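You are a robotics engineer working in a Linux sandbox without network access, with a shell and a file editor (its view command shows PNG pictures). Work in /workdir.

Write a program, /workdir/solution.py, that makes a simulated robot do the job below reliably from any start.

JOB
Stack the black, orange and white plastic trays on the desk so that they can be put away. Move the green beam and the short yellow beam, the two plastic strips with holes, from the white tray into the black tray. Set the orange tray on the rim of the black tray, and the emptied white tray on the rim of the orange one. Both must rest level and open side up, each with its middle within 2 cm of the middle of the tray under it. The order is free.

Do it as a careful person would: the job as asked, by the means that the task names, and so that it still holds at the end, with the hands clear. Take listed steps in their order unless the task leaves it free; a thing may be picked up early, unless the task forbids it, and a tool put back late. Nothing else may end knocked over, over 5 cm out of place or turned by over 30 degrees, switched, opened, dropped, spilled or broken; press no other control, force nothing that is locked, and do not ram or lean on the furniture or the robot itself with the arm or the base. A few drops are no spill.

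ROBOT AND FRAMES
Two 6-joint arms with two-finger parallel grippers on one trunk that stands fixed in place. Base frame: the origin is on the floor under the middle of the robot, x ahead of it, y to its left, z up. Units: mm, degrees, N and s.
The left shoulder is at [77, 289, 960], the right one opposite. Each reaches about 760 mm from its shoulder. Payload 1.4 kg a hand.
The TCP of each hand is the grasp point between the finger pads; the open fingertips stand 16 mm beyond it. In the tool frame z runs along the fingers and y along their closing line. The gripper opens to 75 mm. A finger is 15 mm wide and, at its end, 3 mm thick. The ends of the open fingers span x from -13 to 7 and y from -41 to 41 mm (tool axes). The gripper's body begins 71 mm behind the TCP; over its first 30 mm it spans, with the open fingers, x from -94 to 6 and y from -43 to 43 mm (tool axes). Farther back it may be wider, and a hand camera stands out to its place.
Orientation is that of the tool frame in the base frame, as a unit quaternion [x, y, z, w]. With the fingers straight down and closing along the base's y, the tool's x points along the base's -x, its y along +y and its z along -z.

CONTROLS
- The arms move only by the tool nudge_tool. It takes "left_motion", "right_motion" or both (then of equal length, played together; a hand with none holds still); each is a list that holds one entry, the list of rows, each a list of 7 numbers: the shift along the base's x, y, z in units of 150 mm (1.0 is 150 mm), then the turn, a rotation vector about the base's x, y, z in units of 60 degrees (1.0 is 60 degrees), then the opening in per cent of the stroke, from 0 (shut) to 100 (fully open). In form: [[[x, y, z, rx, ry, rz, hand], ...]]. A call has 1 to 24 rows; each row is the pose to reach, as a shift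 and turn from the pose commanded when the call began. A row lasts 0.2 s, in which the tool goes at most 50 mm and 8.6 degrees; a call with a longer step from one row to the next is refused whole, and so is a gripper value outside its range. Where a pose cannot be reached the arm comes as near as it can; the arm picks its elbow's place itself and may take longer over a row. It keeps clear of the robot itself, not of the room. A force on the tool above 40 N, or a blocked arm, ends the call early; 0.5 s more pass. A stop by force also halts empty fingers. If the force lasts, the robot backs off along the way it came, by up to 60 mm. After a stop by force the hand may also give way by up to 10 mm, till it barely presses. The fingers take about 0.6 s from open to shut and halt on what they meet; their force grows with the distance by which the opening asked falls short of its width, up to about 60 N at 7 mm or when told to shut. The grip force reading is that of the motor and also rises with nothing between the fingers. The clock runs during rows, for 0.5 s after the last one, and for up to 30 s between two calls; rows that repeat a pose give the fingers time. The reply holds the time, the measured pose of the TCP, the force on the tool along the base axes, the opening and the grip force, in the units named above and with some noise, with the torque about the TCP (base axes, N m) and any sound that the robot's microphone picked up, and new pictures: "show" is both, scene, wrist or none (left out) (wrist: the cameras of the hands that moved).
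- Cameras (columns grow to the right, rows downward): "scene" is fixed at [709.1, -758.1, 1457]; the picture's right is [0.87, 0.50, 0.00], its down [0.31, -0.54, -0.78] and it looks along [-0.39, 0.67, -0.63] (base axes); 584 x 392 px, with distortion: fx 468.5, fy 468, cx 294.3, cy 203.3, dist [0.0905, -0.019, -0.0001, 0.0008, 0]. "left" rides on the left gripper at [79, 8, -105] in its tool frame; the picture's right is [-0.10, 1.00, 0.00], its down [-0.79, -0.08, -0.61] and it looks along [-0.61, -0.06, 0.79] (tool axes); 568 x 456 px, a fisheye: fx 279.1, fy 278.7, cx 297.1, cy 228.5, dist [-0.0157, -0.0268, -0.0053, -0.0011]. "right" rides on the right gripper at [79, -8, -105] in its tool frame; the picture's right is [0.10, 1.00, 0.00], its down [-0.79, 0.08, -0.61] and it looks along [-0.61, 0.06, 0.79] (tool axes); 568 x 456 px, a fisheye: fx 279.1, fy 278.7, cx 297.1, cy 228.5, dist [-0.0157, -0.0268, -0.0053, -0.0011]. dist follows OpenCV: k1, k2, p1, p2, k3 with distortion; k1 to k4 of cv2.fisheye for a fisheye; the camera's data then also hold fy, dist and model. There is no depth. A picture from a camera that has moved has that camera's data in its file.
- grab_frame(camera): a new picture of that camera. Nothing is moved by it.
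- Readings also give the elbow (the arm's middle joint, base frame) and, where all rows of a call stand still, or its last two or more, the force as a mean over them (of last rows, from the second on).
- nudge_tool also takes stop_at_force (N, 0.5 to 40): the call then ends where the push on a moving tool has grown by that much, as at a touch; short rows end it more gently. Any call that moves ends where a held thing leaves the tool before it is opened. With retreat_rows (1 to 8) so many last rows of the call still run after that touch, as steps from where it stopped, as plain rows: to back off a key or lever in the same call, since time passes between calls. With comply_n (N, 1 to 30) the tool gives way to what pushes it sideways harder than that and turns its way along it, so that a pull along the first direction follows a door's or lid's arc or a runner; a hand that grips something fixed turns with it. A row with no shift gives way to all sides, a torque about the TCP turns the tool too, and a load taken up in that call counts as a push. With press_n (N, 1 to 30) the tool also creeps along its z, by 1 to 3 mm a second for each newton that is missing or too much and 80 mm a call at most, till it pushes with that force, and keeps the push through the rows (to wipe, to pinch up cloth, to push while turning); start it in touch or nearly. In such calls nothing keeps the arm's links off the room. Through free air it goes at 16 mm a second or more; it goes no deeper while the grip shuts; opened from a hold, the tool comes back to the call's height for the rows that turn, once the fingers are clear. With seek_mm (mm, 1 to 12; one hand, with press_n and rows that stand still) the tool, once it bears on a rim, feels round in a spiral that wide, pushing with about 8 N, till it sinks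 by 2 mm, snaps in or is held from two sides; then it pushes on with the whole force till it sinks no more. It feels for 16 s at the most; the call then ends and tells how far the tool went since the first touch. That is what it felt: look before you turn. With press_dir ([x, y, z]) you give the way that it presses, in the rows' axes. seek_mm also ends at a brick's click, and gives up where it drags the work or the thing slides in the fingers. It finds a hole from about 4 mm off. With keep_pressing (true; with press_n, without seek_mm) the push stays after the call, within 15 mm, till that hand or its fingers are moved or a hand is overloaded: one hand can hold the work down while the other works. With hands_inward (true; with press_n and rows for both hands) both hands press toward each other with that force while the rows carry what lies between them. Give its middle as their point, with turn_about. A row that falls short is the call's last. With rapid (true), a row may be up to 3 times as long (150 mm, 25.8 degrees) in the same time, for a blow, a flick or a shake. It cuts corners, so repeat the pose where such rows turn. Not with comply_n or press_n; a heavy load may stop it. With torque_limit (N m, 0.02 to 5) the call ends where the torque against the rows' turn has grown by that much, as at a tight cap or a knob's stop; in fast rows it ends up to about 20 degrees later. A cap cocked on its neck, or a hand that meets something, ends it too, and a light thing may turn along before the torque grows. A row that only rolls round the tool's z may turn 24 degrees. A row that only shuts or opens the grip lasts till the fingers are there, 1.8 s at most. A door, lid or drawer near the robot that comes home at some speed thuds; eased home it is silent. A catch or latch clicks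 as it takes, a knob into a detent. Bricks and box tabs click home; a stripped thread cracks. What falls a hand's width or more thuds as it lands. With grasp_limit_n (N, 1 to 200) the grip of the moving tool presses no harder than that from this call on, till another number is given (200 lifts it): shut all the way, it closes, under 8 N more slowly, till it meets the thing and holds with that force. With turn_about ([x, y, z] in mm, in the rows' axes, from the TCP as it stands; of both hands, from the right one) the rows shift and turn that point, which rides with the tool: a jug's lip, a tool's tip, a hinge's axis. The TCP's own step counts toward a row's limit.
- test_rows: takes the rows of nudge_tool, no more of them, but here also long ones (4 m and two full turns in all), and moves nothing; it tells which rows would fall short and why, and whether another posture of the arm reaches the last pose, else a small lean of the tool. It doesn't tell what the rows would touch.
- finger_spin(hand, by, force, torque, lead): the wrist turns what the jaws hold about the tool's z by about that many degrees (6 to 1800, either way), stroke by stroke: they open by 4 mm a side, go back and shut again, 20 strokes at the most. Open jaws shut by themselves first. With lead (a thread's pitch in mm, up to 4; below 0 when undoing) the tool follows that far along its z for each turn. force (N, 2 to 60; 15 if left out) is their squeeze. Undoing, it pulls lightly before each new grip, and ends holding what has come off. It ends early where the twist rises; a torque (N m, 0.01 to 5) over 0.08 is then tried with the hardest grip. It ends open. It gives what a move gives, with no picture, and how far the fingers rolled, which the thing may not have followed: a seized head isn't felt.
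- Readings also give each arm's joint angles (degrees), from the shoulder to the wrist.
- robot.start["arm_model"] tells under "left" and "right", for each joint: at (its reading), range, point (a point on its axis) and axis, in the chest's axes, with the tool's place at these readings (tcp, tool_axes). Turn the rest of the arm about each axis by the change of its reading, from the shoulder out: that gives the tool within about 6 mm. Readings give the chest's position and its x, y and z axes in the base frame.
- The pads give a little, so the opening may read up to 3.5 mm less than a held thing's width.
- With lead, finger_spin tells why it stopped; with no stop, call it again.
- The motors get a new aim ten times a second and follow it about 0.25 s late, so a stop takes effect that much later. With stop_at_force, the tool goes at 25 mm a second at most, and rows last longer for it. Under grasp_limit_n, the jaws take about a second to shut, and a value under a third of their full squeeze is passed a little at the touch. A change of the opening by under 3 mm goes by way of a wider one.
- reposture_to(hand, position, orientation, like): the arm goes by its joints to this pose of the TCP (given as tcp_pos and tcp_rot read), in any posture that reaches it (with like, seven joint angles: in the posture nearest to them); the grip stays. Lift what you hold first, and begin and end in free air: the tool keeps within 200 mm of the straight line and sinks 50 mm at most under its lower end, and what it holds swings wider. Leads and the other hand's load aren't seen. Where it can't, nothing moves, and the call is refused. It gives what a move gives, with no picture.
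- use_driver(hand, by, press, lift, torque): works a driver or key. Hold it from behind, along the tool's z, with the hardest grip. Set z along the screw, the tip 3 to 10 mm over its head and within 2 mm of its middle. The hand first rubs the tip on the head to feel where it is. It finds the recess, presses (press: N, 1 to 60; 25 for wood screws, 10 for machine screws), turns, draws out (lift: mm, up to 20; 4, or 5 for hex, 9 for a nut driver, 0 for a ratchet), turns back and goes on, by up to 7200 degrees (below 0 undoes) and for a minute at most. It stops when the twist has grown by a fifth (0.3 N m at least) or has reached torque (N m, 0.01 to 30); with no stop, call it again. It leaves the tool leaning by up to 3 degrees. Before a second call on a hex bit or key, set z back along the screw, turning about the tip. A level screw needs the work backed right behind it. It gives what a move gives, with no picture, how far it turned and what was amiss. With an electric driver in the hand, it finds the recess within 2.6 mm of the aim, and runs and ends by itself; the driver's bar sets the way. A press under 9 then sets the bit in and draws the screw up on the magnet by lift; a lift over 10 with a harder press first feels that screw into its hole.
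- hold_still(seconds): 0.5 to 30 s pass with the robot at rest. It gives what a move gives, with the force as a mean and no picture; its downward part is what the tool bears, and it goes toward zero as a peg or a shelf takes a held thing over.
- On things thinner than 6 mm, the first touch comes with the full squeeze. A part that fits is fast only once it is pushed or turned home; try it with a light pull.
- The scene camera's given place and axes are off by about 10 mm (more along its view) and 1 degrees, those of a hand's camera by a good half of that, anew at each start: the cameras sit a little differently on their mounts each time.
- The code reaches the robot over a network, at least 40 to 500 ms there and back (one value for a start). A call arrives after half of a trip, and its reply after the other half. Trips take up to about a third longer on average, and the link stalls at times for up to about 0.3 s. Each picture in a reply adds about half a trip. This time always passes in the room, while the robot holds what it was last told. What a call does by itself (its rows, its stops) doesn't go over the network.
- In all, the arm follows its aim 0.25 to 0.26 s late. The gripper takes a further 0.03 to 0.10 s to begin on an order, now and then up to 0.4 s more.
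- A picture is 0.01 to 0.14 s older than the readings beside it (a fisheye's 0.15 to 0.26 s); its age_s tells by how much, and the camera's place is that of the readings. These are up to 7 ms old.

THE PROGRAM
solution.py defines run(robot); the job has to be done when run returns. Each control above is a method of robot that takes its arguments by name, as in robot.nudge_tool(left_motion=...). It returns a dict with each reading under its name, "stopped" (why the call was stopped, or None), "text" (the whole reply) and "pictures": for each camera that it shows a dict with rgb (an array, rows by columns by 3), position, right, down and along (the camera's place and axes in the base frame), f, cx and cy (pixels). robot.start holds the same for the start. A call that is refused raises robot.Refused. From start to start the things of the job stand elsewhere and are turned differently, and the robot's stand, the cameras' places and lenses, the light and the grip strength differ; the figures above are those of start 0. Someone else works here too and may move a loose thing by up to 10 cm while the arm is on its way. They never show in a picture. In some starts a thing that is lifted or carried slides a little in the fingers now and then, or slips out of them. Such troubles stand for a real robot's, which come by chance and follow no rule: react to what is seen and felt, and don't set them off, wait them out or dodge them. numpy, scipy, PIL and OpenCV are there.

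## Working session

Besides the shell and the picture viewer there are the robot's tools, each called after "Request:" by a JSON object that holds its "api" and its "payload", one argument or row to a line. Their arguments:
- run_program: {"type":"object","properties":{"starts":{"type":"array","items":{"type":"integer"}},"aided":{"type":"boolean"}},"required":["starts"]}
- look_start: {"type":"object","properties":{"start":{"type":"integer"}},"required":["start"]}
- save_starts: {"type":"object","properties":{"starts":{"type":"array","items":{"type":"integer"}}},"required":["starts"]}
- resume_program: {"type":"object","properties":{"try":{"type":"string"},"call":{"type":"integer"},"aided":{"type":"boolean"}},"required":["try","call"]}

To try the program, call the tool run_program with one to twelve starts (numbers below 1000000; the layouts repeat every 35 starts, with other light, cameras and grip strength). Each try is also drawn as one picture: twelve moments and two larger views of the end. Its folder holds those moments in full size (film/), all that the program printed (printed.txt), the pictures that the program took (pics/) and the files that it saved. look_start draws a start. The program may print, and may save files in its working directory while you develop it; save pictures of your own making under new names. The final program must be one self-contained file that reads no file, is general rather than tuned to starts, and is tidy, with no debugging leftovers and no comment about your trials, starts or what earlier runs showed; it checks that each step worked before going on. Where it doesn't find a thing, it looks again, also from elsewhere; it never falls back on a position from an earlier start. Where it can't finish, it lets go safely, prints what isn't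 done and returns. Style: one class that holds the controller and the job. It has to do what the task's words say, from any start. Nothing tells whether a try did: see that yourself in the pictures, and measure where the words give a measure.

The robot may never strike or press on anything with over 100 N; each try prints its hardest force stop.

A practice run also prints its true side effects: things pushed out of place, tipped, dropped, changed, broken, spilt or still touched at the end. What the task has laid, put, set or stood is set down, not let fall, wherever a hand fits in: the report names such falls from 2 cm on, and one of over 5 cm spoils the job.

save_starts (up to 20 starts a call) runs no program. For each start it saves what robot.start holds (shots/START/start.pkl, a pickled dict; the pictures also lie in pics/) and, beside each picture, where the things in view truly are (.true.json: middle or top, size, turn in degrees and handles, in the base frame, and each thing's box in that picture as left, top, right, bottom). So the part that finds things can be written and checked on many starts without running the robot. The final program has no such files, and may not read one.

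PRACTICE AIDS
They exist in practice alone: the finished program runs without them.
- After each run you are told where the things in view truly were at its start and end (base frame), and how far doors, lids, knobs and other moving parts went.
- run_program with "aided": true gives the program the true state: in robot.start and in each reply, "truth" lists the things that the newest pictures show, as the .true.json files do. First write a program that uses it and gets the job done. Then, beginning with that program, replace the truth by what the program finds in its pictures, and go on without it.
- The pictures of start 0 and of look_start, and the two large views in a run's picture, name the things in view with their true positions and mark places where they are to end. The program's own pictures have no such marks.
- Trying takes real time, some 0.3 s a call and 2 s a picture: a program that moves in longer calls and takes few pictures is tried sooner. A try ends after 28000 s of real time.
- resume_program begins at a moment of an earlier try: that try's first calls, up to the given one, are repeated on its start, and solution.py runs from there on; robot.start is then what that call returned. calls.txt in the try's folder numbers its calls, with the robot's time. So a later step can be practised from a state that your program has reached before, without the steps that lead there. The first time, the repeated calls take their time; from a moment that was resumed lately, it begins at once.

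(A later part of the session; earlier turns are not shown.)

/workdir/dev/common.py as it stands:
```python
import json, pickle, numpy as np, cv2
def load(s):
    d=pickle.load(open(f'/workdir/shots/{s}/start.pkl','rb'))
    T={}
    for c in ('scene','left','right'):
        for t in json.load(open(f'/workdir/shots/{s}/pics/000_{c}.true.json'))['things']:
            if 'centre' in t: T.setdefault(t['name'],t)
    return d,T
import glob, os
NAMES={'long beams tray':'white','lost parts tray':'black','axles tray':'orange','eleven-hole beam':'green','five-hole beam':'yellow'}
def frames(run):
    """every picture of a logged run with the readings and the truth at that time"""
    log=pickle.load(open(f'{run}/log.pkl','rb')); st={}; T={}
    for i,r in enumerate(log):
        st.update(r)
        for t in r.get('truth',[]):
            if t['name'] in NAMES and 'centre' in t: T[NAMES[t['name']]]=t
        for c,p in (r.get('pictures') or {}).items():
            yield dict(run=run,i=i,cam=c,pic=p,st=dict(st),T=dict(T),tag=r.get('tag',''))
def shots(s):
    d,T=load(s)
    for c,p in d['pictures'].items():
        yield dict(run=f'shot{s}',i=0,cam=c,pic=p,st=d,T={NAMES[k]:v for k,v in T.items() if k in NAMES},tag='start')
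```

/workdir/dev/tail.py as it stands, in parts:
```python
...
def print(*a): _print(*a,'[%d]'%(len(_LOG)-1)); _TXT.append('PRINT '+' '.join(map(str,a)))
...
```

```bash
cd /workdir; cat src/d_plan.py src/e_job.py; cat dev/tail.py
```

```text
    # ------------------------------------------------------------ planning

    def strain(self, hand, tools, rise=0.0):
        """Cost of tool poses near the end of the arm's reach or of a joint's range."""
        arm = self.arms[hand]
        joints, stretch = joints_for(arm, self.as_read(hand, tools))
        room = np.minimum(joints - arm.limits[:, 0], arm.limits[:, 1] - joints)[..., [1, 3, 4, 5]]
        cost = lack(stretch, 50, 25) + lack(stretch, 20, 3) + (lack(room, 14, 8) + lack(room, 6, 1.2)).sum(-1)
        return np.maximum(cost, self.strain(hand, raised(tools, rise))) if rise else cost

    def crowding(self, tools, opening, without=()):
        """Cost of tool poses at which the hand comes near the things on the desk."""
        probes, radii = hand_probes(opening)
        points = place(tools, probes)
        gaps = [np.where(radii > 0, points[..., 2] - DESK - 8, np.inf)]
        gaps += [gap_to_walls(tray, points) for colour, tray in self.trays.items() if colour not in without]
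        for colour, beam in self.beams.items():
            if colour not in without:
                gaps.append(norm(points[..., None, :] - place(beam, beam_axis(colour))).min(-1) - BEAM_WIDTH / 2)
        if self.ball is not None:
            gaps.append(norm(points - self.ball) - BALL_RADIUS - 15)
        gap = (np.min(gaps, 0) - radii).min(-1)
        return lack(gap, 15, 8) + lack(gap, 7, 2)

    def tray_grips(self, numbers):
        """Tool poses in a tray's frame: which wall and way round, lean, place along the wall."""
        choice, lean, share = np.minimum(numbers[:, 0], 7.9).astype(int), numbers[:, 1], numbers[:, 2]
        wall = 90.0 * (choice // 2)
        heading = wall + np.where(choice % 2, 90, -90)
        across, along = TRAY_HALF[choice // 2 % 2], TRAY_HALF[1 - choice // 2 % 2]
        back = share * (along - 36)
        position = ((across - TRAY_WALL / 2)[:, None] * turn(np.outer(wall, Z))[..., 0]
                    - back[:, None] * turn(np.outer(heading, Z))[..., 0] + TRAY_GRIP_HEIGHT * Z)
        return pose(position, pointing(heading, lean)), (lean / 25) ** 2 + (back / 35) ** 2 + (across - 65) / 60

    def tray_goals(self, hand, under, grips, turns):
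        """Poses of a tray on the rim of another, turned against it so that it bridges the opening, and their cost."""
        goals = self.trays[under] @ level_pose(TRAY_HEIGHT * Z, turns)
        crossing = 90 - np.abs(turns % 180 - 90)
        return goals, self.strain(hand, goals @ grips, 25) + lack(crossing, 90, 55) + lack(crossing, 32, 4)

    def plan_tray(self, hand, colour, under):
        """The best grip of this hand on a tray that is to go on another, and its cost."""
        tray = self.trays[colour]
        rise = self.trays[under][2, 3] + TRAY_HEIGHT + TRAY_CLEARANCE - tray[2, 3]

        def cost(numbers):
            grips, awkward = self.tray_grips(numbers)
            goals, at_goal = self.tray_goals(hand, under, grips, numbers[:, 3])
            tools = tray @ grips
            swing = np.abs(yaw_of(goals @ grips @ FLIP) - yaw_of(tools @ FLIP)) / 100
            return awkward + at_goal + swing ** 2 + self.strain(hand, tools, max(rise, 45)) + self.crowding(tools, TRAY_OPENING)

        numbers, total = cheapest(self.random, cost, [0, 0, 0, -180], [8, 46, 1, 180])
        return self.tray_grips(numbers[None])[0][0], total

    def beam_grips(self, colour, numbers):
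        """Tool poses in a beam's frame: way round, lean, lean to the side, place along the beam."""
        heading, lean, side, back = 180.0 * (numbers[:, 0] > 1), numbers[:, 1], numbers[:, 2], numbers[:, 3]
        rotation = pointing(heading, lean, side)
        back = back * (BEAM_LENGTH[colour] / 2 - 14)
        position = -back[:, None] * turn(np.outer(heading, Z))[..., 0] - rotation @ [1, 0, 11]
        tips = place(pose(position, rotation), grid([7, -5], [-8, 8], [16]))
        grips = raised(pose(position, rotation), 2 - tips[..., 2].min(-1))
        return grips, (lean / 25) ** 2 + (side / 8) ** 2 + (back / 25) ** 2

    def beam_goals(self, hand, colour, grips, numbers):
        """Poses of a beam in the black tray (x, y, turn, roll, pitch), and their cost."""
        tray = self.trays["black"]
        goals = tray @ level_pose(np.c_[numbers[:, :2], np.full(len(numbers), TRAY_FLOOR)], numbers[:, 2])
        goals = goals @ pose(np.zeros(3), turn(np.c_[numbers[:, 3:5], np.zeros(len(numbers))]))
        axis = place(goals, beam_axis(colour))
        goals = raised(goals, tray[2, 3] + TRAY_FLOOR + BEAM_WIDTH / 2 - axis[..., 2].min(-1))
        room = -outside_tray(into(tray, axis)).max(-1) - TRAY_WALL - BEAM_WIDTH / 2
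        for other, beam in self.beams.items():
            if other != colour:
                room = np.minimum(room, norm(axis[..., None, :] - place(beam, beam_axis(other))).min((-1, -2)) - BEAM_WIDTH)
        tools = goals @ grips
        return goals, (self.strain(hand, tools, 55) + self.crowding(tools, BEAM_RELEASE, [colour])
                       + lack(room, 22, 12) + lack(room, 9, 2) + (numbers[:, 3] / 12) ** 2 + (numbers[:, 4] / 5) ** 2)

    def plan_beam(self, hand, colour):
        """The best grip of this hand on a beam that is to go into the black tray, and its cost."""
        def cost(numbers):
            grips, awkward = self.beam_grips(colour, numbers)
            seated, _ = self.beam_grips(colour, numbers * (np.arange(numbers.shape[1]) != 2))
            tools = self.beams[colour] @ grips
            return (awkward + self.beam_goals(hand, colour, seated, numbers[:, 4:])[1]
                    + self.strain(hand, tools, 55) + self.crowding(tools, BEAM_OPENING, [colour]))

        numbers, total = cheapest(self.random, cost, [0, 0, -16, 0, *-BEAM_GOAL_RANGE], [2, 42, 16, 1, *BEAM_GOAL_RANGE], 8000)
        return self.beam_grips(colour, numbers[None])[0][0], total


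    # ------------------------------------------------------------ finding things

    def missing(self):
        return [colour for colour in (*TRAYS, *BEAM_LENGTH) if colour not in self.trays and colour not in self.beams]

    def lookouts(self):
        """Views of the desk: from the fixed camera, then from the hands at ever other places."""
        yield self.look("scene")
        for hand in HANDS:
            self.park(hand)
        yield self.look("scene")
        spots = [self.last_seen[colour][:3, 3] * [1, 1, 0] for colour in self.missing() if colour in self.last_seen]
        for spot in [*spots, *grid([500, 620], [-240, -60, 100, 320], [0])]:
            for hand in ("left", "right") if abs(spot[1]) < 150 else ("left" if spot[1] > 0 else "right",):
                self.travel(hand, self.viewpoint(hand, spot + grid([-110, 110], [-110, 110], [DESK]), 65, 300))
                view = self.look(hand)
                any(self.register(view, colour) for colour in self.nearest_trays(spot)[:2])
                yield view

    def nearest_trays(self, point):
        return sorted(self.trays, key=lambda colour: norm(self.trays[colour][:2, 3] - point[:2]))

    def survey(self):
        """Look for what is missing till all is found."""
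        for view in self.lookouts():
            self.find_ball(view)
            for colour in self.missing():
                (self.search_tray if colour in TRAYS else self.find_beam)(view, colour)
            if not self.missing():
                return
        raise LookupError("not found: " + ", ".join(map(name_of, self.missing())))

    def inspect(self, hand, colour):
        """Measure a tray or a beam from above, and what lies round it."""
        if colour in TRAYS:
            tray, points = colour, place(self.trays[colour], tray_shell(10))
        elif self.holder(colour):
            tray = self.holder(colour)
            points = place(self.trays[tray], tray_shell(10))
        else:
            tray = self.nearest_trays(self.beams[colour][:3, 3])[0]
            points = self.beams[colour][:3, 3] + grid([-70, 70], [-70, 70], [0])
        self.travel(hand, self.viewpoint(hand, points, 62, 230))
        view = self.look(hand)
        if self.register(view, tray, anew=True):
            for other, frame in self.trays.items():
                if 110 < norm(frame[:2, 3] - self.trays[tray][:2, 3]) < 330 and tilt_of(frame) < 1 and not self.covered(other):
                    frame = self.refit(view, other, 12)
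                    if frame is not None:
                        self.set_tray(other, frame)
        elif colour == tray or self.holder(colour):
            self.lose(tray, "is not where it was")
        self.find_ball(view)
        if not self.covered("black"):
            found = [beam for beam in list(self.beams) if self.find_beam(view, beam)]
            if colour in BEAM_LENGTH and colour not in found:
                self.lose(colour, "is not where it was")

    # ------------------------------------------------------------ handling

    def choose_hand(self, plan, *what):
        """The hand for which a step is planned best."""
        return min(HANDS, key=lambda hand: plan(hand, *what)[1])

    def hover(self, hand, aim, tolerance):
        """Look and correct till the hand is at the pose that aim() gives after a new look."""
        for _ in range(3):
            goal = aim()
            miss = step_between(self.tool(hand), goal)
            if norm(miss[:3]) > 40 or norm(miss[3:]) > 15:
                raise RuntimeError("a thing has been moved")
            if abs(miss[:3] @ goal[:3, 1]) < tolerance and norm(miss[:3]) < 2 * tolerance:
                break
            self.move(hand, goal, pace=0.5)

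    def grasp(self, hand, colour, grip, widths):
        """Shut the fingers on a thing; it is held if the opening lies between these widths."""
        arm = self.arms[hand]
        self.set_opening(hand, 0)
        if not widths[0] < arm.width < widths[1]:
            self.set_opening(hand, BEAM_RELEASE)
            raise RuntimeError(f"the fingers have missed the {name_of(colour)}")
        former = (self.trays if colour in TRAYS else self.beams).pop(colour)
        arm.load = SimpleNamespace(colour=colour, grip=grip, least_width=widths[0], former=former, taken_at=arm.reading)

    def release(self, hand, frame):
        """Let go of what the hand has set down at this pose, and draw the hand out."""
        arm = self.arms[hand]
        colour, arm.load = arm.load.colour, None
        (self.trays if colour in TRAYS else self.beams)[colour] = frame
        self.set_opening(hand, TRAY_RELEASE if colour in TRAYS else BEAM_RELEASE)
        self.rise(hand)

    def put_back(self, hand):
        """Set a held thing down where it was taken from."""
        arm = self.arms[hand]
        load = arm.load
        goal = pose(load.taken_at[:3, 3] + arm.shift, load.taken_at[:3, :3] @ arm.twist)
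        if norm(goal[:2, 3] - self.tool(hand)[:2, 3]) > 12:
            height = max(self.carry_height(load.colour) - load.former[2, 3], 0)
            over = raised(self.tool(hand), goal[2, 3] + height - self.tool(hand)[2, 3])
            self.move(hand, over, raised(goal, height), pace=0.7, pivot=np.linalg.inv(load.grip)[:3, 3])
        self.move(hand, goal, pace=0.4, touching=True)
        self.release(hand, load.former)

    def carry_height(self, colour):
        """The height at which a thing's underside clears all rims."""
        rims = max(place(tray, tray_shell())[:, 2].max() for tray in self.trays.values())
        return rims + (TRAY_CLEARANCE if colour in TRAYS else BEAM_CLEARANCE)

    def pick_beam(self, hand, colour):
        self.inspect(hand, colour)
        grip, _ = self.plan_beam(hand, colour)
        tray = self.holder(colour) or self.nearest_trays(self.beams[colour][:3, 3])[0]
        self.travel(hand, raised(self.beams[colour] @ grip, 55), BEAM_OPENING)

        def aim(height, needed):
            view = self.look(hand)
            registered = self.register(view, tray)
            if not self.find_beam(view, colour) and (needed or not registered):
                raise RuntimeError(f"the {colour} beam is not to be seen")
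            return raised(self.beams[colour] @ grip, height)

        self.hover(hand, lambda: aim(55, True), 7)
        self.move(hand, raised(self.beams[colour] @ grip, 45), raised(self.beams[colour] @ grip, 20), pace=0.5)
        self.hover(hand, lambda: aim(20, False), 4)
        self.move(hand, self.beams[colour] @ grip, pace=0.4, touching=True)
        heading, lean, _ = pointing_angles(grip)
        self.grasp(hand, colour, pose(grip[:3, 3] * [1, 0, 1], pointing(heading, lean)), (5, 13))

    def lay_beam(self, hand, colour):
        grip = self.arms[hand].load.grip
        lift = self.carry_height(colour) - self.arms[hand].load.former[2, 3]
        self.move(hand, raised(self.tool(hand), lift), pace=0.6)
        for _ in range(3):
            planned = self.trays["black"]
            numbers, _ = cheapest(self.random, lambda tries: self.beam_goals(hand, colour, grip, tries)[1],
                                  -BEAM_GOAL_RANGE, BEAM_GOAL_RANGE)

            def goal(height):
                return raised(self.beam_goals(hand, colour, grip, numbers[None])[0][0] @ grip, height)

            def aim(height):
                if not self.register(self.look(hand), "black") and height > 30:
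                    raise RuntimeError("the black tray is not where it was")
                return goal(height)

            over = self.carry_height(colour) - DESK - TRAY_FLOOR
            self.make_way(hand, goal(over))
            self.move(hand, goal(over), pivot=np.linalg.inv(grip)[:3, 3])
            aim(over)
            if norm(self.trays["black"][:3, 3] - planned[:3, 3]) < 1:
                break
        self.move(hand, goal(over), goal(18), pace=0.5)
        self.hover(hand, lambda: aim(18), 6)
        self.move(hand, goal(0), pace=0.4, touching=True)
        self.release(hand, goal(0) @ np.linalg.inv(grip))

    def move_beam(self, colour):
        hand = self.choose_hand(self.plan_beam, colour)
        self.pick_beam(hand, colour)
        self.lay_beam(hand, colour)
        view = self.look(hand)
        if not (self.register(view, "black") and self.find_beam(view, colour)):
            self.inspect(hand, colour)

    def pick_tray(self, hand, colour, under):
        """Take a tray by a wall, with the other hand's camera set to watch the tray that it is to go on."""
        other = OTHER[hand]
        self.inspect(hand, colour)
        grip, _ = self.plan_tray(hand, colour, under)
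        self.travel(hand, self.trays[colour] @ raised(grip, 50), TRAY_OPENING)
        goal = self.tray_goal(hand, under, grip)
        shells = np.vstack([place(frame, tray_shell(8)) for frame in (self.trays[under], raised(goal, 20))])
        balls = self.swept(hand, [self.tool(hand), raised(goal @ grip, 60), goal @ grip])
        self.travel(other, self.viewpoint(other, shells, 40, 300, balls), polite=False)
        if not self.register(self.look(other), under):
            self.lose(under, "is not where it was")

        def aim(height):
            if not self.register(self.look(hand), colour) and height:
                raise RuntimeError(f"the {colour} tray is not where it was")
            return self.trays[colour] @ raised(grip, height)

        self.hover(hand, lambda: aim(50), 6)
        self.move(hand, *(self.trays[colour] @ raised(grip, height) for height in (40, 0)), pace=0.5, touching=True)
        self.hover(hand, lambda: aim(0), 4)
        self.grasp(hand, colour, np.linalg.inv(self.trays[colour]) @ self.tool(hand), (1, 6))

    def tray_goal(self, hand, under, grip):
        turns, _ = cheapest(self.random, lambda tries: self.tray_goals(hand, under, grip, tries[:, 0])[1], [-180], [180], 200)
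        return self.tray_goals(hand, under, grip, turns)[0][0]

    def set_tray_on(self, hand, colour, under):
        """Carry the held tray over another and lower it on to the rim, led by the other hand's camera."""
        load = self.arms[hand].load
        seat = np.linalg.inv(self.trays[under]) @ self.tray_goal(hand, under, load.grip)
        lift = self.carry_height(colour) - place(load.former, tray_shell())[:, 2].min()
        self.move(hand, raised(self.tool(hand), lift), pace=0.6)
        height = self.carry_height(colour) - self.trays[under][2, 3] - TRAY_HEIGHT
        for _ in range(10):
            self.move(hand, raised(self.trays[under] @ seat @ load.grip, height), pace=1.0 if height > 20 else 0.4,
                      pivot=np.linalg.inv(load.grip)[:3, 3], touching=height < 5)
            view, guess = self.look(OTHER[hand]), self.tool(hand) @ np.linalg.inv(load.grip)
            held = self.sight(view, colour, guess, [doubt(guess, 12, 7, 3, 4), doubt(guess, 25, 15, 12, 10)])
            if not held:
                raise RuntimeError(f"the {colour} tray is not to be seen in the hand")
            self.follow(view, under, held.pose)
            load.grip = np.linalg.inv(held.pose) @ self.tool(hand)
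            goal = self.trays[under] @ seat
            miss = step_between(goal, held.pose)
            aside, gap, tilt = norm(miss[:2]), miss[2], tilt_of(held.pose)
            note("held", held.score, miss)
            if height < 5 and aside < 6.5 and gap < 6 and tilt < 3:
                self.release(hand, level_pose([*held.pose[:2, 3], goal[2, 3]], yaw_of(held.pose)))
                return
            height = TRAY_CLEARANCE - 6 if aside > 15 or tilt > 5 else 10 if aside > 5 or tilt > 2 or gap > 18 else -3
        raise RuntimeError(f"the {colour} tray does not come to rest on the {under} one")

    def stack(self, colour, under):
        hand = self.choose_hand(self.plan_tray, colour, under)
        self.pick_tray(hand, colour, under)
        self.set_tray_on(hand, colour, under)
        self.park(hand)
        view = self.look(OTHER[hand])
        tray = self.refit(view, colour, 6)
        if tray is None:
            self.lose(colour, "is not where it was set")
        self.set_tray(colour, tray, alone=True)
        self.follow(view, under)
        note("seat", into(self.trays[under], tray[:3, 3]) @ self.trays[under][:3, :3].T)

    # ------------------------------------------------------------ the job

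    def left_to_do(self):
        """The steps that are not done, each with its words."""
        steps = [(f"the {colour} beam is not in the black tray", self.move_beam, colour)
                 for colour in BEAM_LENGTH if colour not in self.beams or self.holder(colour) != "black"]
        return steps + [(f"the {colour} tray is not on the {under} one", self.stack, colour, under) 
                        for colour, under in STACK if not self.rests_on(colour, under)]

    def run(self):
        for _ in range(16):
            try:
                for hand, arm in self.arms.items():
                    if arm.load:
                        self.put_back(hand)
                    self.rise(hand)
                if self.missing():
                    self.survey()
                if not self.arms["right"].known:
                    self.inspect("right", "black")
                if not self.left_to_do():
                    break
                _, step, *what = self.left_to_do()[0]
                if self.covered(what[0] if what[0] in TRAYS else "black"):
                    break
                step(*what)
            except (RuntimeError, self.robot.Refused) as trouble:
                print(trouble)
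                self.look("scene")
            except LookupError as trouble:
                print(trouble)
                break
        for hand in HANDS:
            self.park(hand)
        print("; ".join(words for words, *_ in self.left_to_do()) or "done")


def run(robot):
    TrayStacker(robot).run()


# ======== development only ========
import pickle as _pk, traceback as _tb, time as _tm
_LOG=[]; _TXT=[]
np.set_printoptions(precision=1,suppress=True,linewidth=200)
def note(*a): _TXT.append('  '+' '.join('%.2f'%x if isinstance(x,float) else str(x) for x in a))
class _Proxy:
    def __init__(s,r): s._r=r; s.start=r.start; s.Refused=r.Refused; s.n=0; _LOG.append(dict(r.start))
    def __getattr__(s,n):
        f=getattr(s._r,n)
        def g(**k):
            r=f(**k); s.n+=1; d=dict(r); d['call']=n; d['args']=k; _LOG.append(d)
            if n=='grab_frame': _TXT.append(f"[{s.n}] look {k['camera']}")
            elif 'time_s' in r:
                h='left' if 'left_motion' in k else 'right'
                _TXT.append(f"[{s.n}] t={r['time_s']} {h} rows={len(k.get(h+'_motion',[[]])[0])} p={r[h+'_tcp_pos']} F={r[h+'_contact_force']} w={r[h+'_grip_width']}"+(f" STOP {r['stopped']}" if r['stopped'] else ''))
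            return r
        return g
def _wrap(name,after):
    f=getattr(TrayStacker,name)
    def g(self,*a,**k):
        r=f(self,*a,**k); after(self,r,*a,**k); return r
    setattr(TrayStacker,name,g)
def _p(T): return np.r_[T[:3,3],yaw_of(T)]
_wrap('move',lambda s,r,h,*g,**k: note('miss',step_between(s.tool(h),g[-1]),'ang',pointing_angles(g[-1])))
_wrap('register',lambda s,r,v,c,**k: note('register',c,r,_p(s.trays[c]),'twist',turn_of(s.arms[v.hand].twist),'shift',s.arms[v.hand].shift))
_wrap('find_ball',lambda s,r,v: note('ball',s.ball))
_wrap('find_beam',lambda s,r,v,c: note('beam',c,r,_p(s.beams[c]) if c in s.beams else None))
_wrap('plan_beam',lambda s,r,*a: note('plan',*a,r[0][:3,3],pointing_angles(r[0]),float(r[1])))
_wrap('plan_tray',lambda s,r,*a: note('plan',*a,r[0][:3,3],pointing_angles(r[0]),float(r[1])))
_fit=fit_tray
def fit_tray(view,colour,*a):
    r=_fit(view,colour,*a)
    note('fit',colour,*([float(r.score),float(r.in_view),_p(r.pose),'tilt %.1f'%tilt_of(r.pose),r.spread] if r else [None]))
    if r and _LOG: _LOG[-1].setdefault('fits',[]).append((colour,r.pose,view.camera.copy(),r.score,np.packbits(view.hidden)))
    return r
_print=print
def print(*a): _print(*a,'[%d]'%(len(_LOG)-1)); _TXT.append('PRINT '+' '.join(map(str,a)))
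_run=run
def run(robot):
    t0=_tm.process_time()
    try: _run(_Proxy(robot))
    except Exception: _TXT.append(_tb.format_exc()); _print(_tb.format_exc()[-400:])
    finally:
        _TXT.append('cpu %.0f'%(_tm.process_time()-t0))
        _pk.dump(_LOG,open('log.pkl','wb')); open('trace.txt','w').write('\n'.join(_TXT)+'\n')
```

```bash
cd /workdir/dev; cat tr.py; cat show.py; ls ../runs; ls ../runs/009* | head -30; python3 tr.py 009_start12 45 92 'miss|ball' | cut -c1-200
```

```text
"""tr.py run from to: trace lines with the truth's changes"""
import sys,glob,pickle,re,numpy as np
from common import NAMES
run=sorted(glob.glob(f'/workdir/runs/{sys.argv[1]}'+('' if 'start' in sys.argv[1] else '*')))[-1]
a,b=(int(sys.argv[2]),int(sys.argv[3])) if len(sys.argv)>3 else (0,9999)
skip=sys.argv[4] if len(sys.argv)>4 else None
log=pickle.load(open(run+'/log.pkl','rb')); T={}; ch={}
for i,r in enumerate(log):
    for t in r.get('truth',[]):
        if t['name'] in NAMES and 'centre' in t:
            n=NAMES[t['name']]; v=np.r_[t['centre'],t['yaw']]
            if n in T and np.abs(T[n]-v).max()>1.5: ch.setdefault(i,[]).append('%s->%s'%(n,np.round(v).astype(int).tolist())); T[n]=v
            T.setdefault(n,v)
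n=0
for l in open(run+'/trace.txt'):
    m=re.match(r'\[(\d+)\]',l)
    if m: n=int(m.group(1))
    if a<=n<=b and not (skip and re.search(skip,l)):
        print(re.sub(r' +',' ',l.rstrip())[:130]+(' TRUE '+' '.join(ch[n]) if m and n in ch else ''))
"""show.py run call call ... run call ...: the pictures of runs with the fits drawn"""
from lib import *
ims=[]
for a in sys.argv[1:]:
    if 'start' in a: run=a; log=pickle.load(open(f'/workdir/runs/{a}/log.pkl','rb')); continue
    i=int(a); r=log[i]
    for c,p in (r.get('pictures') or {}).items():
        v=make_view(p); im=np.ascontiguousarray(p['rgb'][:,:,::-1]); txt=f'{run[-7:]} {i} {c}'
        for col,P,cam,sc,hid in r.get('fits',[]):
            v.camera=cam; draw(im,v,P,{'white':(255,0,255),'black':(0,255,0),'orange':(255,255,0)}[col]); txt+=' %s%.2f'%(col[0],sc)
        cv2.putText(im,txt,(5,20),0,0.6,(0,255,255),2); ims.append(im)
n=len(ims); mont(ims[:12],'/workdir/dev/m0.png',1 if n==1 else 2 if n in(2,4) else 3,(568,456) if n<5 else (480,385))
003_start0
004_start13
004_start19
004_start25
004_start3
004_start32
004_start7
005_start0
006_start0
007_start1
007_start2
007_start3
007_start4
007_start5
007_start6
008_start1
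008_start3
008_start5
009_start10
009_start12
009_start19
009_start4
009_start6
009_start7
009_start8
009_start9
../runs/009_start10:
calls.txt
film
film.png
log.pkl
pics
printed.txt
solution.py
trace.txt

../runs/009_start12:
calls.txt
film
film.png
log.pkl
pics
printed.txt
solution.py
trace.txt

../runs/009_start19:
calls.txt
film
film.png
log.pkl
pics
printed.txt
solution.py
trace.txt

[45] t=131.3 left rows=9 p=[474.8, 382.6, 775.7] F=[1.0, 0.2, 1.0] w=36.1
[46] look left
 fit orange 0.58 0.70 [542.5 382.5 740.5 89.4] tilt 1.2 [0.8 0.4 1.5 0.4 1.6 0.2]
 fit orange 0.58 0.70 [542.5 382.5 740.5 89.4] tilt 1.2 [0.8 0.4 1.6 0.4 1.6 0.2]
 register orange True [544.2 382.5 740. 89.4] twist [ 1.4 -2.1 5.1] shift [ 7.4 1.1 -4.6]
[47] t=134.9 left rows=2 p=[476.8, 382.5, 774.2] F=[1.1, -0.3, 2.0] w=2.1 TRUE orange->[543, 380, 760, -89]
[48] t=137.2 left rows=7 p=[473.7, 382.0, 838.4] F=[-3.1, 0.3, -3.7] w=2.1 TRUE orange->[539, 379, 821, -89]
[49] t=140.3 left rows=11 p=[474.4, 184.9, 840.9] F=[-4.8, 2.2, -1.0] w=2.1 TRUE orange->[536, 163, 824, -111]
[50] look right
 fit orange 0.63 0.82 [536.8 171.1 802.8 69.1] tilt 2.3 [0.6 1.9 1. 0.4 0.5 0.5]
 fit black 0.60 0.48 [539.8 165.2 739.8 157.3] tilt 0.1 [0.8 1.4 1.1 0.6 0.5 0.7]
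 fit black 0.60 0.48 [539.8 165.4 739.7 157.2] tilt 0.1 [0.8 1.6 1.2 0.6 0.5 0.7]
 held 0.63 [-4.3 7. 22.8 1.2 1.9 1.3]
[51] t=143.9 left rows=4 p=[476.9, 180.1, 825.7] F=[-1.2, 0.0, 1.0] w=2.1 TRUE orange->[538, 158, 811, -112]
[52] look right
 fit orange 0.62 0.81 [539.1 166. 789. 67.9] tilt 1.0 [0.7 1.9 1.1 0.4 0.6 0.5]
 fit black 0.58 0.46 [539.7 164.9 739.9 157.3] tilt 0.1 [0.7 1.4 1.1 0.6 0.5 0.7]
 fit black 0.58 0.46 [539.7 165. 739.9 157.3] tilt 0.1 [0.8 1.5 1.2 0.6 0.5 0.7]
 held 0.62 [-2. 2. 9. 0.2 0.9 0.1]
[53] t=147.0 left rows=4 p=[477.8, 179.9, 814.2] F=[0.3, 0.9, 0.9] w=2.1 TRUE orange->[539, 157, 800, -112]
[54] look right
 fit orange 0.63 0.82 [540. 165.7 778.6 68. ] tilt 0.5 [0.6 1.9 1.1 0.4 0.6 0.5]
 fit black 0.57 0.42 [539.7 165.4 740. 157.6] tilt 0.0 [0.7 1.4 1.1 0.6 0.5 0.7]
 fit black 0.56 0.40 [539.7 165.7 739.9 157.5] tilt 0.0 [0.7 1.6 1.2 0.6 0.5 0.8]
 held 0.63 [-1. 1.7 -1.4 0.5 0.2 0.2]
[55] t=149.9 left rows=2 p=[480.4, 178.7, 814.4] F=[-0.2, 0.1, 1.1] w=26.4
[56] t=151.8 left rows=5 p=[481.6, 178.4, 865.4] F=[-2.4, 2.0, -2.1] w=26.4
[57] t=155.6 left rows=15 p=[399.3, 268.2, 904.6] F=[2.5, -1.5, -0.7] w=74.8
[58] t=159.3 left rows=14 p=[322.8, 350.1, 935.8] F=[2.6, 0.2, -0.7] w=74.8
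[59] look right
 fit orange 0.65 1.00 [540.3 164.7 779.1 67.8] tilt 0.2 [0.5 1.4 0.8 0.4 0.5 0.4]
 fit black 0.58 0.46 [539.8 165. 739.9 157.5] tilt 0.1 [0.7 1.3 1.1 0.6 0.5 0.7]
 fit black 0.58 0.46 [539.8 165.1 739.8 157.5] tilt 0.1 [0.7 1.5 1.2 0.6 0.5 0.7]
 seat [-0.7 0.7 40. ]
 plan left white orange [93.8 14.4 31. ] [-90. 39.8 0. ] 3.85
 plan right white orange [93.8 19.8 31. ] [-90. 43.5 -0. ] 4.56
[60] t=167.4 right rows=21 p=[329.6, -347.6, 942.3] F=[0.7, 1.2, 2.8] w=75.1
[61] t=172.2 left rows=20 p=[429.3, -98.1, 909.4] F=[-5.2, 5.4, -1.5] w=74.8
[62] look left
 fit white 0.73 1.00 [ 493. -201.5 751.4 89. ] tilt 5.0 [0.8 0.6 0.8 0.4 0.5 0.4]
 register white True [ 477.3 -191.8 740. 89.5] twist [-0.8 2.2 6. ] shift [ 0. 0. -6.6]
 plan left white orange [93.8 13.3 31. ] [-90. 37.7 0. ] 3.53
[63] t=177.0 left rows=10 p=[465.0, -99.2, 830.9] F=[-0.7, 0.8, 1.0] w=35.7
[64] t=180.1 right rows=17 p=[428.0, -239.0, 964.7] F=[-4.4, -0.5, -1.8] w=75.1
PRINT the right arm did not get there: out of reach
[65] look scene
[66] t=181.8 left rows=4 p=[464.8, -99.1, 830.8] F=[-0.2, 1.9, 1.8] w=35.7
PRINT the left arm did not get there: out of reach
[67] look scene
[68] t=183.4 left rows=4 p=[464.7, -99.1, 830.7] F=[-0.2, 1.8, 0.8] w=35.7
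PRINT the left arm did not get there: out of reach
[69] look scene
[70] t=185.1 left rows=4 p=[464.7, -99.2, 830.6] F=[-1.5, 2.2, 0.9] w=35.7
PRINT the left arm did not get there: out of reach
[71] look scene
[72] t=186.7 left rows=4 p=[464.6, -99.2, 830.6] F=[0.0, 2.0, 1.4] w=35.7
PRINT the left arm did not get there: out of reach
[73] look scene
[74] t=188.3 left rows=4 p=[464.6, -99.2, 830.5] F=[-0.4, 2.2, 0.7] w=35.7
PRINT the left arm did not get there: out of reach
[75] look scene
[76] t=189.9 left rows=4 p=[464.5, -99.2, 830.5] F=[-0.3, 1.4, 0.0] w=35.7
PRINT the left arm did not get there: out of reach
[77] look scene
[78] t=191.6 left rows=4 p=[464.5, -99.2, 830.4] F=[-1.0, 2.3, 0.4] w=35.7
PRINT the left arm did not get there: out of reach
[79] look scene
[80] t=193.2 left rows=4 p=[464.3, -99.2, 830.1] F=[-1.2, 2.3, 0.5] w=35.7
PRINT the left arm did not get there: out of reach
[81] look scene
[82] t=194.8 left rows=5 p=[464.2, -99.2, 830.1] F=[-0.9, 1.3, 0.5] w=35.7
PRINT the left arm did not get there: out of reach
[83] look scene
[84] t=196.4 left rows=5 p=[464.2, -99.3, 830.0] F=[-0.6, 2.3, 0.8] w=35.7
PRINT the left arm did not get there: out of reach
[85] look scene
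[86] t=198.1 left rows=5 p=[464.2, -99.3, 829.9] F=[-1.1, 2.1, -0.2] w=35.7
PRINT the left arm did not get there: out of reach
[87] look scene
[88] t=199.7 left rows=5 p=[464.1, -99.3, 829.9] F=[-1.8, 1.4, 0.5] w=35.7
PRINT the left arm did not get there: out of reach
[89] look scene
[90] t=201.3 left rows=5 p=[464.1, -99.3, 829.8] F=[-1.2, 1.5, 1.1] w=35.7
Traceback (most recent call last):
 File "solution.py", line 1252, in run
 try: _run(_Proxy(robot))
 ~~~~^^^^^^^^^^^^^^^
 File "solution.py", line 1209, in run
 TrayStacker(robot).run()
 ~~~~~~~~~~~~~~~~~~~~~~^^
 File "solution.py", line 1204, in run
 self.park(hand)
 ~~~~~~~~~^^^^^^
 File "solution.py", line 657, in park
 self.travel(hand, PARKED[hand], polite=False)
 ~~~~~~~~~~~^^^^^^^^^^^^^^^^^^^^^^^^^^^^^^^^^^
 File "solution.py", line 642, in travel
 self.rise(hand)
 ~~~~~~~~~^^^^^^
 File "solution.py", line 638, in rise
 self.move(hand, raised(self.tool(hand), lacking), pace=0.7)
 ~~~~~~~~~^^^^^^^^^^^^^^^^^^^^^^^^^^^^^^^^^^^^^^^^^^^^^^^^^^
 File "solution.py", line 1232, in g
 r=f(self,*a,**k); after(self,r,*a,**k); return r
 File "solution.py", line 623, in move
 self.play(hand, arm_chain(arm, np.array(aims + aims[-1:]))[0])
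 ~~~~~~~~~^^^^^^^^^^^^^^^^^^^^^^^^^^^^^^^^^^^^^^^^^^^^^^^^^^^^^
 File "solution.py", line 596, in play
 raise RuntimeError(f"the {hand} arm did not get there: {reply['stopped'] or 'out of reach'}")
RuntimeError: the left arm did not get there: out of reach

cpu 57
```

```bash
cd /workdir/dev; python3 - <<'E'
import pickle
log=pickle.load(open('/workdir/runs/009_start12/log.pkl','rb'))
for i in (64,66):
    print(log[i]['text'][:1500]); print('----')
E
cat lib.py | head -40; cat t8.py
```

```text
time_s: 180.1
left_tcp_pos: [464.9, -99.1, 830.8]
left_tcp_rot: [-0.045, 0.937, -0.028, 0.344]
left_contact_force: [0.7, -0.1, 1.1]
left_ft_torque: [0.03, 0.05, -0.06]
left_grip_width: 35.7
left_gripper_force: 0.1
left_joint angles: [49.8, 53.5, 0.0, 65.7, 31.1, 118.7, 47.5]
left_elbow: [211.1, 121.7, 1117.5]
right_tcp_pos: [428.0, -239.0, 964.7]
right_tcp_rot: [-0.199, 0.953, 0.035, 0.224]
right_contact_force: [-4.4, -0.5, -1.8]
right_ft_torque: [-0.05, 0.04, -0.06]
right_grip_width: 75.1
right_gripper_force: 0.0
right_joint angles: [8.6, 7.8, 0.0, 100.8, 45.7, 84.6, -13.8]
right_elbow: [117.4, -294.1, 1219.8]
right hand out of reach, approached as far as the arm can: row 7 (row 7: the arm would meet the other arm; short by 6.0 mm and 1.0 degrees)
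right joints allow a turn about the tool's z of: [140.0, 0.0]
chest position: [-0.1, 0.0, 959.9]
chest axes: [[1.0, 0.0, 0.0], [0.0, 1.0, 0.0], [0.0, 0.0, 1.0]]
----
time_s: 181.8
left_tcp_pos: [464.8, -99.1, 830.8]
left_tcp_rot: [-0.045, 0.938, -0.028, 0.343]
left_contact_force: [-0.2, 1.9, 1.8]
left_ft_torque: [-0.03, 0.05, -0.04]
left_grip_width: 35.7
left_gripper_force: 0.0
left_joint angles: [49.8, 53.5, 0.0, 65.7, 31.2, 118.7, 47.5]
left_elbow: [211.1, 121.7, 1117.5]
left hand out of reach, approached as far as the arm can: row 1 (row 1: the arm would meet the other arm; short by 23.0 mm and 1.0 degrees)
right_tcp_pos: [428.3, -238.8, 964.7]
right_tcp_rot: [-0.199, 0.953, 0.036, 0.224]
right_contact_force: [-6.5, -1.2, -3.0]
right_ft_torque: [-0.04, 0.01, -0.06]
right_grip_width: 75.1
right_gripper_force: 0.0
right_joint angles: [8.6, 7.9, 0.0, 100.7, 45.7, 84.6, -13.8]
right_elbow: [116.2, -291.1, 1220.6]
left joints allow a turn about the tool's z of: [0.0, -70.0]
chest position: [-0.1, 0.0, 959.9]
chest axes: [[1.0, 0.0, 0.0], [0.0, 1.0, 0.0], [0.0, 0.0, 1.0]]
----
import sys; sys.path.insert(0,'/workdir/dev')
from common import *; from mont import mont
import time
for _f in ('a_head','b_vision','c_arm'): exec(compile(open(f'/workdir/src/{_f}.py').read(),_f,'exec'))
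np.set_printoptions(precision=1,suppress=True,linewidth=200)
def tool_of(st,h): return pose(st[h+'_tcp_pos'],Rotation.from_quat(st[h+'_tcp_rot']).as_matrix())
def true_pose(t): return level_pose(np.array(t['centre'])-[0,0,t['size'][2]/2],t['yaw'])
def draw(im,view,T,col=(0,255,0),k=1):
    r=tray_outline(60)[0]
    eye=(np.linalg.inv(T)@view.camera)[:3,3]; n=tray_outline(60)[1]
    P=np.vstack([r+40*Z,r[((eye-r)*n).sum(1)>0]])
    for u in project(view,place(T,P)): cv2.circle(im,tuple(np.int32(((u+.5)*k-.5)*8)),6,col,-1,cv2.LINE_AA,3)
def bgr(view,hid=True):
    im=np.clip(view.rgb[:,:,::-1],0,255).astype(np.uint8).copy()
    if hid: im[view.hidden>0,0]=120
    return im
def views(run):
    F=list(frames(run)); mount={}
    for c in ('left','right'):
        L=[(make_view(f['pic']),tool_of(f['st'],c),f['st'][c+'_grip_width']) for f in F if f['cam']==c and f['st'][c+'_grip_width']>30][:2]
        mount[c]=mount_error(L)
    for f in F:
        c=f['cam']; v=make_view(f['pic']); f['view']=v
        if c!='scene':
            T=f['tool']=tool_of(f['st'],c); v.camera[:3,3]+=T[:3,:3]@mount[c]
            for P in hand_parts(f['st'][c+'_grip_width']): v.hidden|=cover(v,place(T,P),3)
        yield f
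from lib import *
for run in sorted(glob.glob('/workdir/runs/00[67]*')):
    log=pickle.load(open(run+'/log.pkl','rb')); A={h:make_arm(log[0],h) for h in HANDS}; out=[]
    for i,r in enumerate(log):
        if 'time_s' not in r or i==0: continue
        B={h:arm_balls(A[h],tool_of(r,h)) for h in HANDS}
        g=norm(B['left'][0][:,None]-B['right'][0])-B['left'][1][:,None]-B['right'][1]
        out.append((round(g.min()),i,'meet' in r['text'],tuple(map(int,np.unravel_index(g.argmin(),g.shape)))))
        if 'out of reach' in r['text'] and 'meet' not in r['text']: print([l for l in r['text'].split('\n') if 'out of' in l])
    print(run[-10:],sorted(out)[:3],[o for o in out if o[2]][:4])
```

View /workdir/runs/009_start12/film.png

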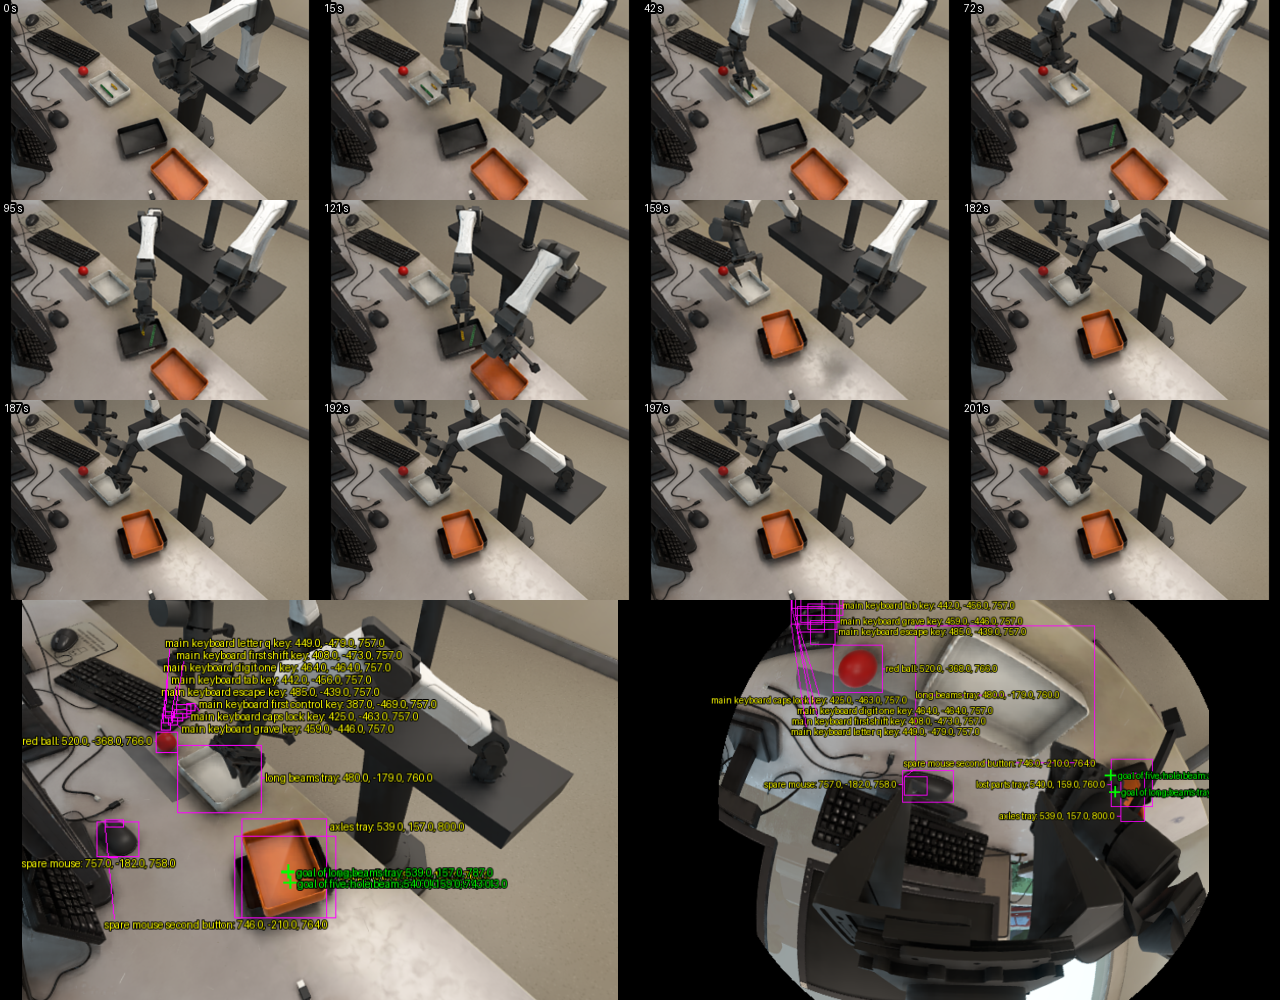

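```bash
cd /workdir/dev; python3 tr.py 009_start4 13 16 'miss|ball'; python3 tr.py 009_start4 31 34 'miss|ball'; echo; python3 tr.py 009_start9 13 16 'miss|ball';  python3 tr.py 009_start9 32 35 'miss|ball'; echo; python3 tr.py 009_start6 34 40 'miss|ball'; echo;  python3 tr.py 009_start7 42 49 'miss|ball';  python3 tr.py 009_start7 82 90 'ball'; python3 show.py 009_start4 15 33 009_start9 15 009_start6 39
```

```text
[13] t=44.0 right rows=6 p=[548.1, -225.5, 812.0] F=[0.7, 0.8, -1.6] w=8.5 TRUE green->[548, -230, 800, -90]
[14] t=47.8 right rows=12 p=[458.0, 5.3, 813.3] F=[-4.1, -3.5, 0.4] w=8.5 TRUE green->[460, -1, 801, -72]
[15] look right
 fit black 0.43 0.15 [474.1 26.1 741. 96.5] tilt 0.3 [1.5 1.6 3. 1.9 2. 1.4]
 fit black 0.43 0.15 [474. 26.2 741. 96.3] tilt 0.2 [1.7 1.7 3.1 1.9 2. 1.7]
 register black False [476. 20.3 740. 96.4] twist [-0.1 -0.1 -0.2] shift [ 1. -1.4 0.7]
PRINT the black tray is not where it was
[16] look scene
[31] t=94.1 right rows=20 p=[497.9, -110.2, 811.6] F=[-1.9, -0.5, -0.9] w=8.2 TRUE green->[501, -111, 796, -173]
[32] t=98.5 right rows=19 p=[459.4, 2.7, 817.3] F=[-1.6, -2.0, -1.6] w=8.2 TRUE green->[462, -3, 801, 113]
[33] look right
 fit black 0.39 0.10 [473.3 29.6 740.6 96.8] tilt 0.4 [5.3 2.6 5.3 2. 2. 1.7]
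 fit black 0.39 0.10 [474.2 30.1 739.9 96.6] tilt 0.0 [6.9 3. 6. 2.2 2.2 2.1]
 register black False [476. 20.3 740. 96.4] twist [-0.4 0.1 -0.3] shift [-1.5 2. 0.6]
PRINT the black tray is not where it was
[34] look scene

[13] t=45.5 right rows=21 p=[515.1, -157.7, 811.7] F=[3.2, 1.0, -0.9] w=8.6 TRUE green->[516, -158, 800, -176]
[14] t=50.1 right rows=20 p=[488.2, -44.7, 811.6] F=[5.9, 2.4, -1.3] w=8.6 TRUE green->[489, -45, 800, 107]
[15] look right
 fit black None
 fit black None
 register black False [506. -30.2 740. 94.8] twist [ 1.9 -0.6 -0.1] shift [0.4 1.3 3.1]
PRINT the black tray is not where it was
[16] look scene
[32] t=95.4 right rows=6 p=[549.3, -266.5, 810.2] F=[-1.4, -0.5, -2.2] w=8.7 TRUE green->[550, -279, 800, -91]
[33] t=99.1 right rows=12 p=[483.5, -36.5, 807.8] F=[-9.4, -5.6, -0.1] w=8.7 TRUE green->[487, -49, 796, -76]
[34] look right
 fit black None
 fit black None
 register black False [506.8 -31.2 740. 94.6] twist [-0.2 0.3 0.2] shift [ 1.2 -2.9 4.6]
PRINT the black tray is not where it was
[35] look scene

[34] t=91.1 right rows=5 p=[547.6, 8.4, 769.7] F=[-1.6, -2.1, 1.9] w=8.4 TRUE yellow->[559, 6, 750, -132]
[35] t=92.3 right rows=2 p=[547.9, 8.6, 768.7] F=[1.3, 0.2, 0.9] w=22.4
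[36] t=94.2 right rows=6 p=[547.9, 9.1, 836.8] F=[7.9, 4.3, -2.4] w=22.4
[37] look right
 fit black 0.65 0.91 [578.7 17.4 743.4 167.4] tilt 0.6 [0.3 0.6 0.4 0.2 0.4 0.3]
 register black True [578.1 19. 740. 167.2] twist [-2.5 2.1 -1.3] shift [ 5.7 -6.7 -8.6]
 beam yellow False [ 562.9 8.7 744.7 -130.4]
[38] t=97.0 right rows=6 p=[501.8, -6.7, 914.7] F=[-6.3, -2.7, -4.0] w=74.9
[39] look right
 fit black 0.67 1.00 [582.1 16.6 737.8 167.6] tilt 0.4 [0.6 0.7 0.8 0.4 0.5 0.4]
 register black True [577.5 23.2 740. 167.5] twist [-2.2 1.9 -1.2] shift [ 0. 0. -6.9]
 fit orange 0.57 0.93 [592.9 236.2 739.7 90.1] tilt 0.2 [1.1 1.8 1. 0.4 0.5 0.8]
 fit orange 0.57 0.92 [592.9 236.1 739.7 90.1] tilt 0.2 [1.2 1.8 1. 0.4 0.5 0.8]
 fit white 0.16 0.00 [ 530.6 -227. 740. 91. ] tilt 0.0 [12. 12. 1.5 0.7 0.7 2. ]
 fit white 0.30 0.21 [ 497.6 -148.4 740. 91.4] tilt 0.0 [2.9 1.8 1.5 0.7 0.7 2.3]
 beam green True [ 537.1 33.6 744. -140.2]
 beam yellow False [ 562.4 12.8 744.7 -130.2]
PRINT the yellow beam is not where it was
[40] look scene

[42] look right
 fit black 0.80 1.00 [651.7 -39.1 739.1 34.4] tilt 0.2 [0.7 0.4 0.6 0.5 0.4 0.3]
 register black True [651.1 -38.9 740. 34.4] twist [ 0.4 -2.2 -1.5] shift [0. 0. 4.9]
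 fit white 0.47 0.23 [ 583.1 -278.2 740.1 89.8] tilt 0.3 [2. 0.8 1.5 0.6 0.7 1.1]
 fit white 0.47 0.23 [ 583.4 -278.3 740.1 90.1] tilt 0.3 [2.1 0.8 1.5 0.6 0.7 1.2]
 beam green True [630.2 -39.1 744. 10.8]
 beam yellow True [626.1 -76.7 744. 27. ]
 plan left orange black [93.8 19.9 31. ] [-90. 45.3 0. ] 4.63
 plan right orange black [-93.8 29. 31. ] [-90. 46. 0.] 2655.29
[43] t=103.6 left rows=13 p=[592.2, 307.7, 910.6] F=[-9.2, 0.6, -2.0] w=75.0
[44] look left
 fit orange 0.69 1.00 [661.3 290.3 751.4 87.7] tilt 4.0 [0.6 0.3 0.5 0.6 0.4 0.5]
 register orange True [651. 296.5 740. 90.9] twist [-2.8 3.8 -2.1] shift [ 0. 0. -6.8]
 beam green False [630.2 -39.1 744. 10.8]
 beam yellow False [626.1 -76.7 744. 27. ]
 plan left orange black [93.8 18. 31. ] [-90. 41. 0.] 3.91
[45] t=107.2 left rows=7 p=[630.8, 390.5, 828.4] F=[-3.3, -0.6, 2.0] w=36.2 TRUE orange->[642, 384, 760, -94]
[46] t=109.5 right rows=5 p=[579.0, -148.7, 927.1] F=[9.4, 3.3, 2.4] w=75.0
[47] look right
 fit black 0.80 1.00 [652.2 -41.1 739.6 34.3] tilt 0.1 [0.8 0.8 0.8 0.6 0.4 0.3]
 register black True [651.1 -38.9 740. 34.4] twist [ 0.4 -2.1 -1.5] shift [-0.6 2.2 5.5]
[48] look left
 fit orange 0.23 0.79 [643.8 299.5 739.9 88.9] tilt 2.4 [1.7 3.1 1.2 1. 0.5 1.2]
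 fit orange 0.63 0.90 [643.4 391.3 744.7 87.1] tilt 1.4 [0.4 0.6 0.2 0.3 0.2 0.4]
 register orange True [642.6 389.5 740. 87.1] twist [-1.8 4.3 -3. ] shift [ 0. 0. -11.4]
PRINT a thing has been moved
[49] look scene
[82] look right
 fit white 0.60 0.87 [ 591.6 -280.3 749.9 92.5] tilt 2.0 [1.1 6.4 0.2 0.2 0.2 1.9]
 register white True [ 588.5 -282. 740. 92.4] twist [ 3.6 -4.8 -2. ] shift [ 1.7 -4.7 -11. ]
[83] t=176.6 right rows=3 p=[565.5, -184.7, 781.6] F=[-0.4, 0.7, -2.7] w=35.8
 miss [ 0.4 0.4 0.4 0.2 -0.1 0.1] ang [ 2.4 41.8 0. ]
[84] look right
 fit white 0.62 0.90 [ 614.6 -294.6 750.4 92.4] tilt 2.5 [1.6 0.4 0.3 0.2 0.3 0.8]
 register white True [ 588.5 -282. 740. 92.4] twist [ 3.2 -7.3 -1.8] shift [-25.3 7.7 -22.4]
[85] t=179.2 right rows=5 p=[592.3, -197.4, 792.2] F=[-4.8, -0.7, 0.5] w=35.8
 miss [ 0.6 0.7 1.2 -0.1 0. 0.1] ang [ 2.4 41.8 0. ]
[86] t=180.4 right rows=2 p=[592.3, -197.5, 792.1] F=[-5.0, -0.6, 1.2] w=0.0
[87] t=181.6 right rows=2 p=[592.3, -197.5, 792.1] F=[-4.3, 0.1, 1.5] w=22.0
PRINT the fingers have missed the white tray
[88] look scene
[89] t=183.8 right rows=7 p=[592.4, -197.0, 882.8] F=[0.7, 0.4, -3.1] w=22.0
 miss [-0.1 -0.5 -0.4 0.1 -0.1 0. ] ang [ 2.5 41.8 0.3]
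 plan left white orange [59. 63.7 31. ] [180. 46. 0.] 545.64
 plan right white orange [-93.8 23.2 31. ] [-90. 46. 0.] 6.78
[90] t=187.9 right rows=6 p=[573.6, -288.9, 919.0] F=[-10.7, 0.3, -3.0] w=74.8
 miss [ 0.1 0.5 1.7 0. -0.3 -0.2] ang [ 0.4 31.5 0. ]
```

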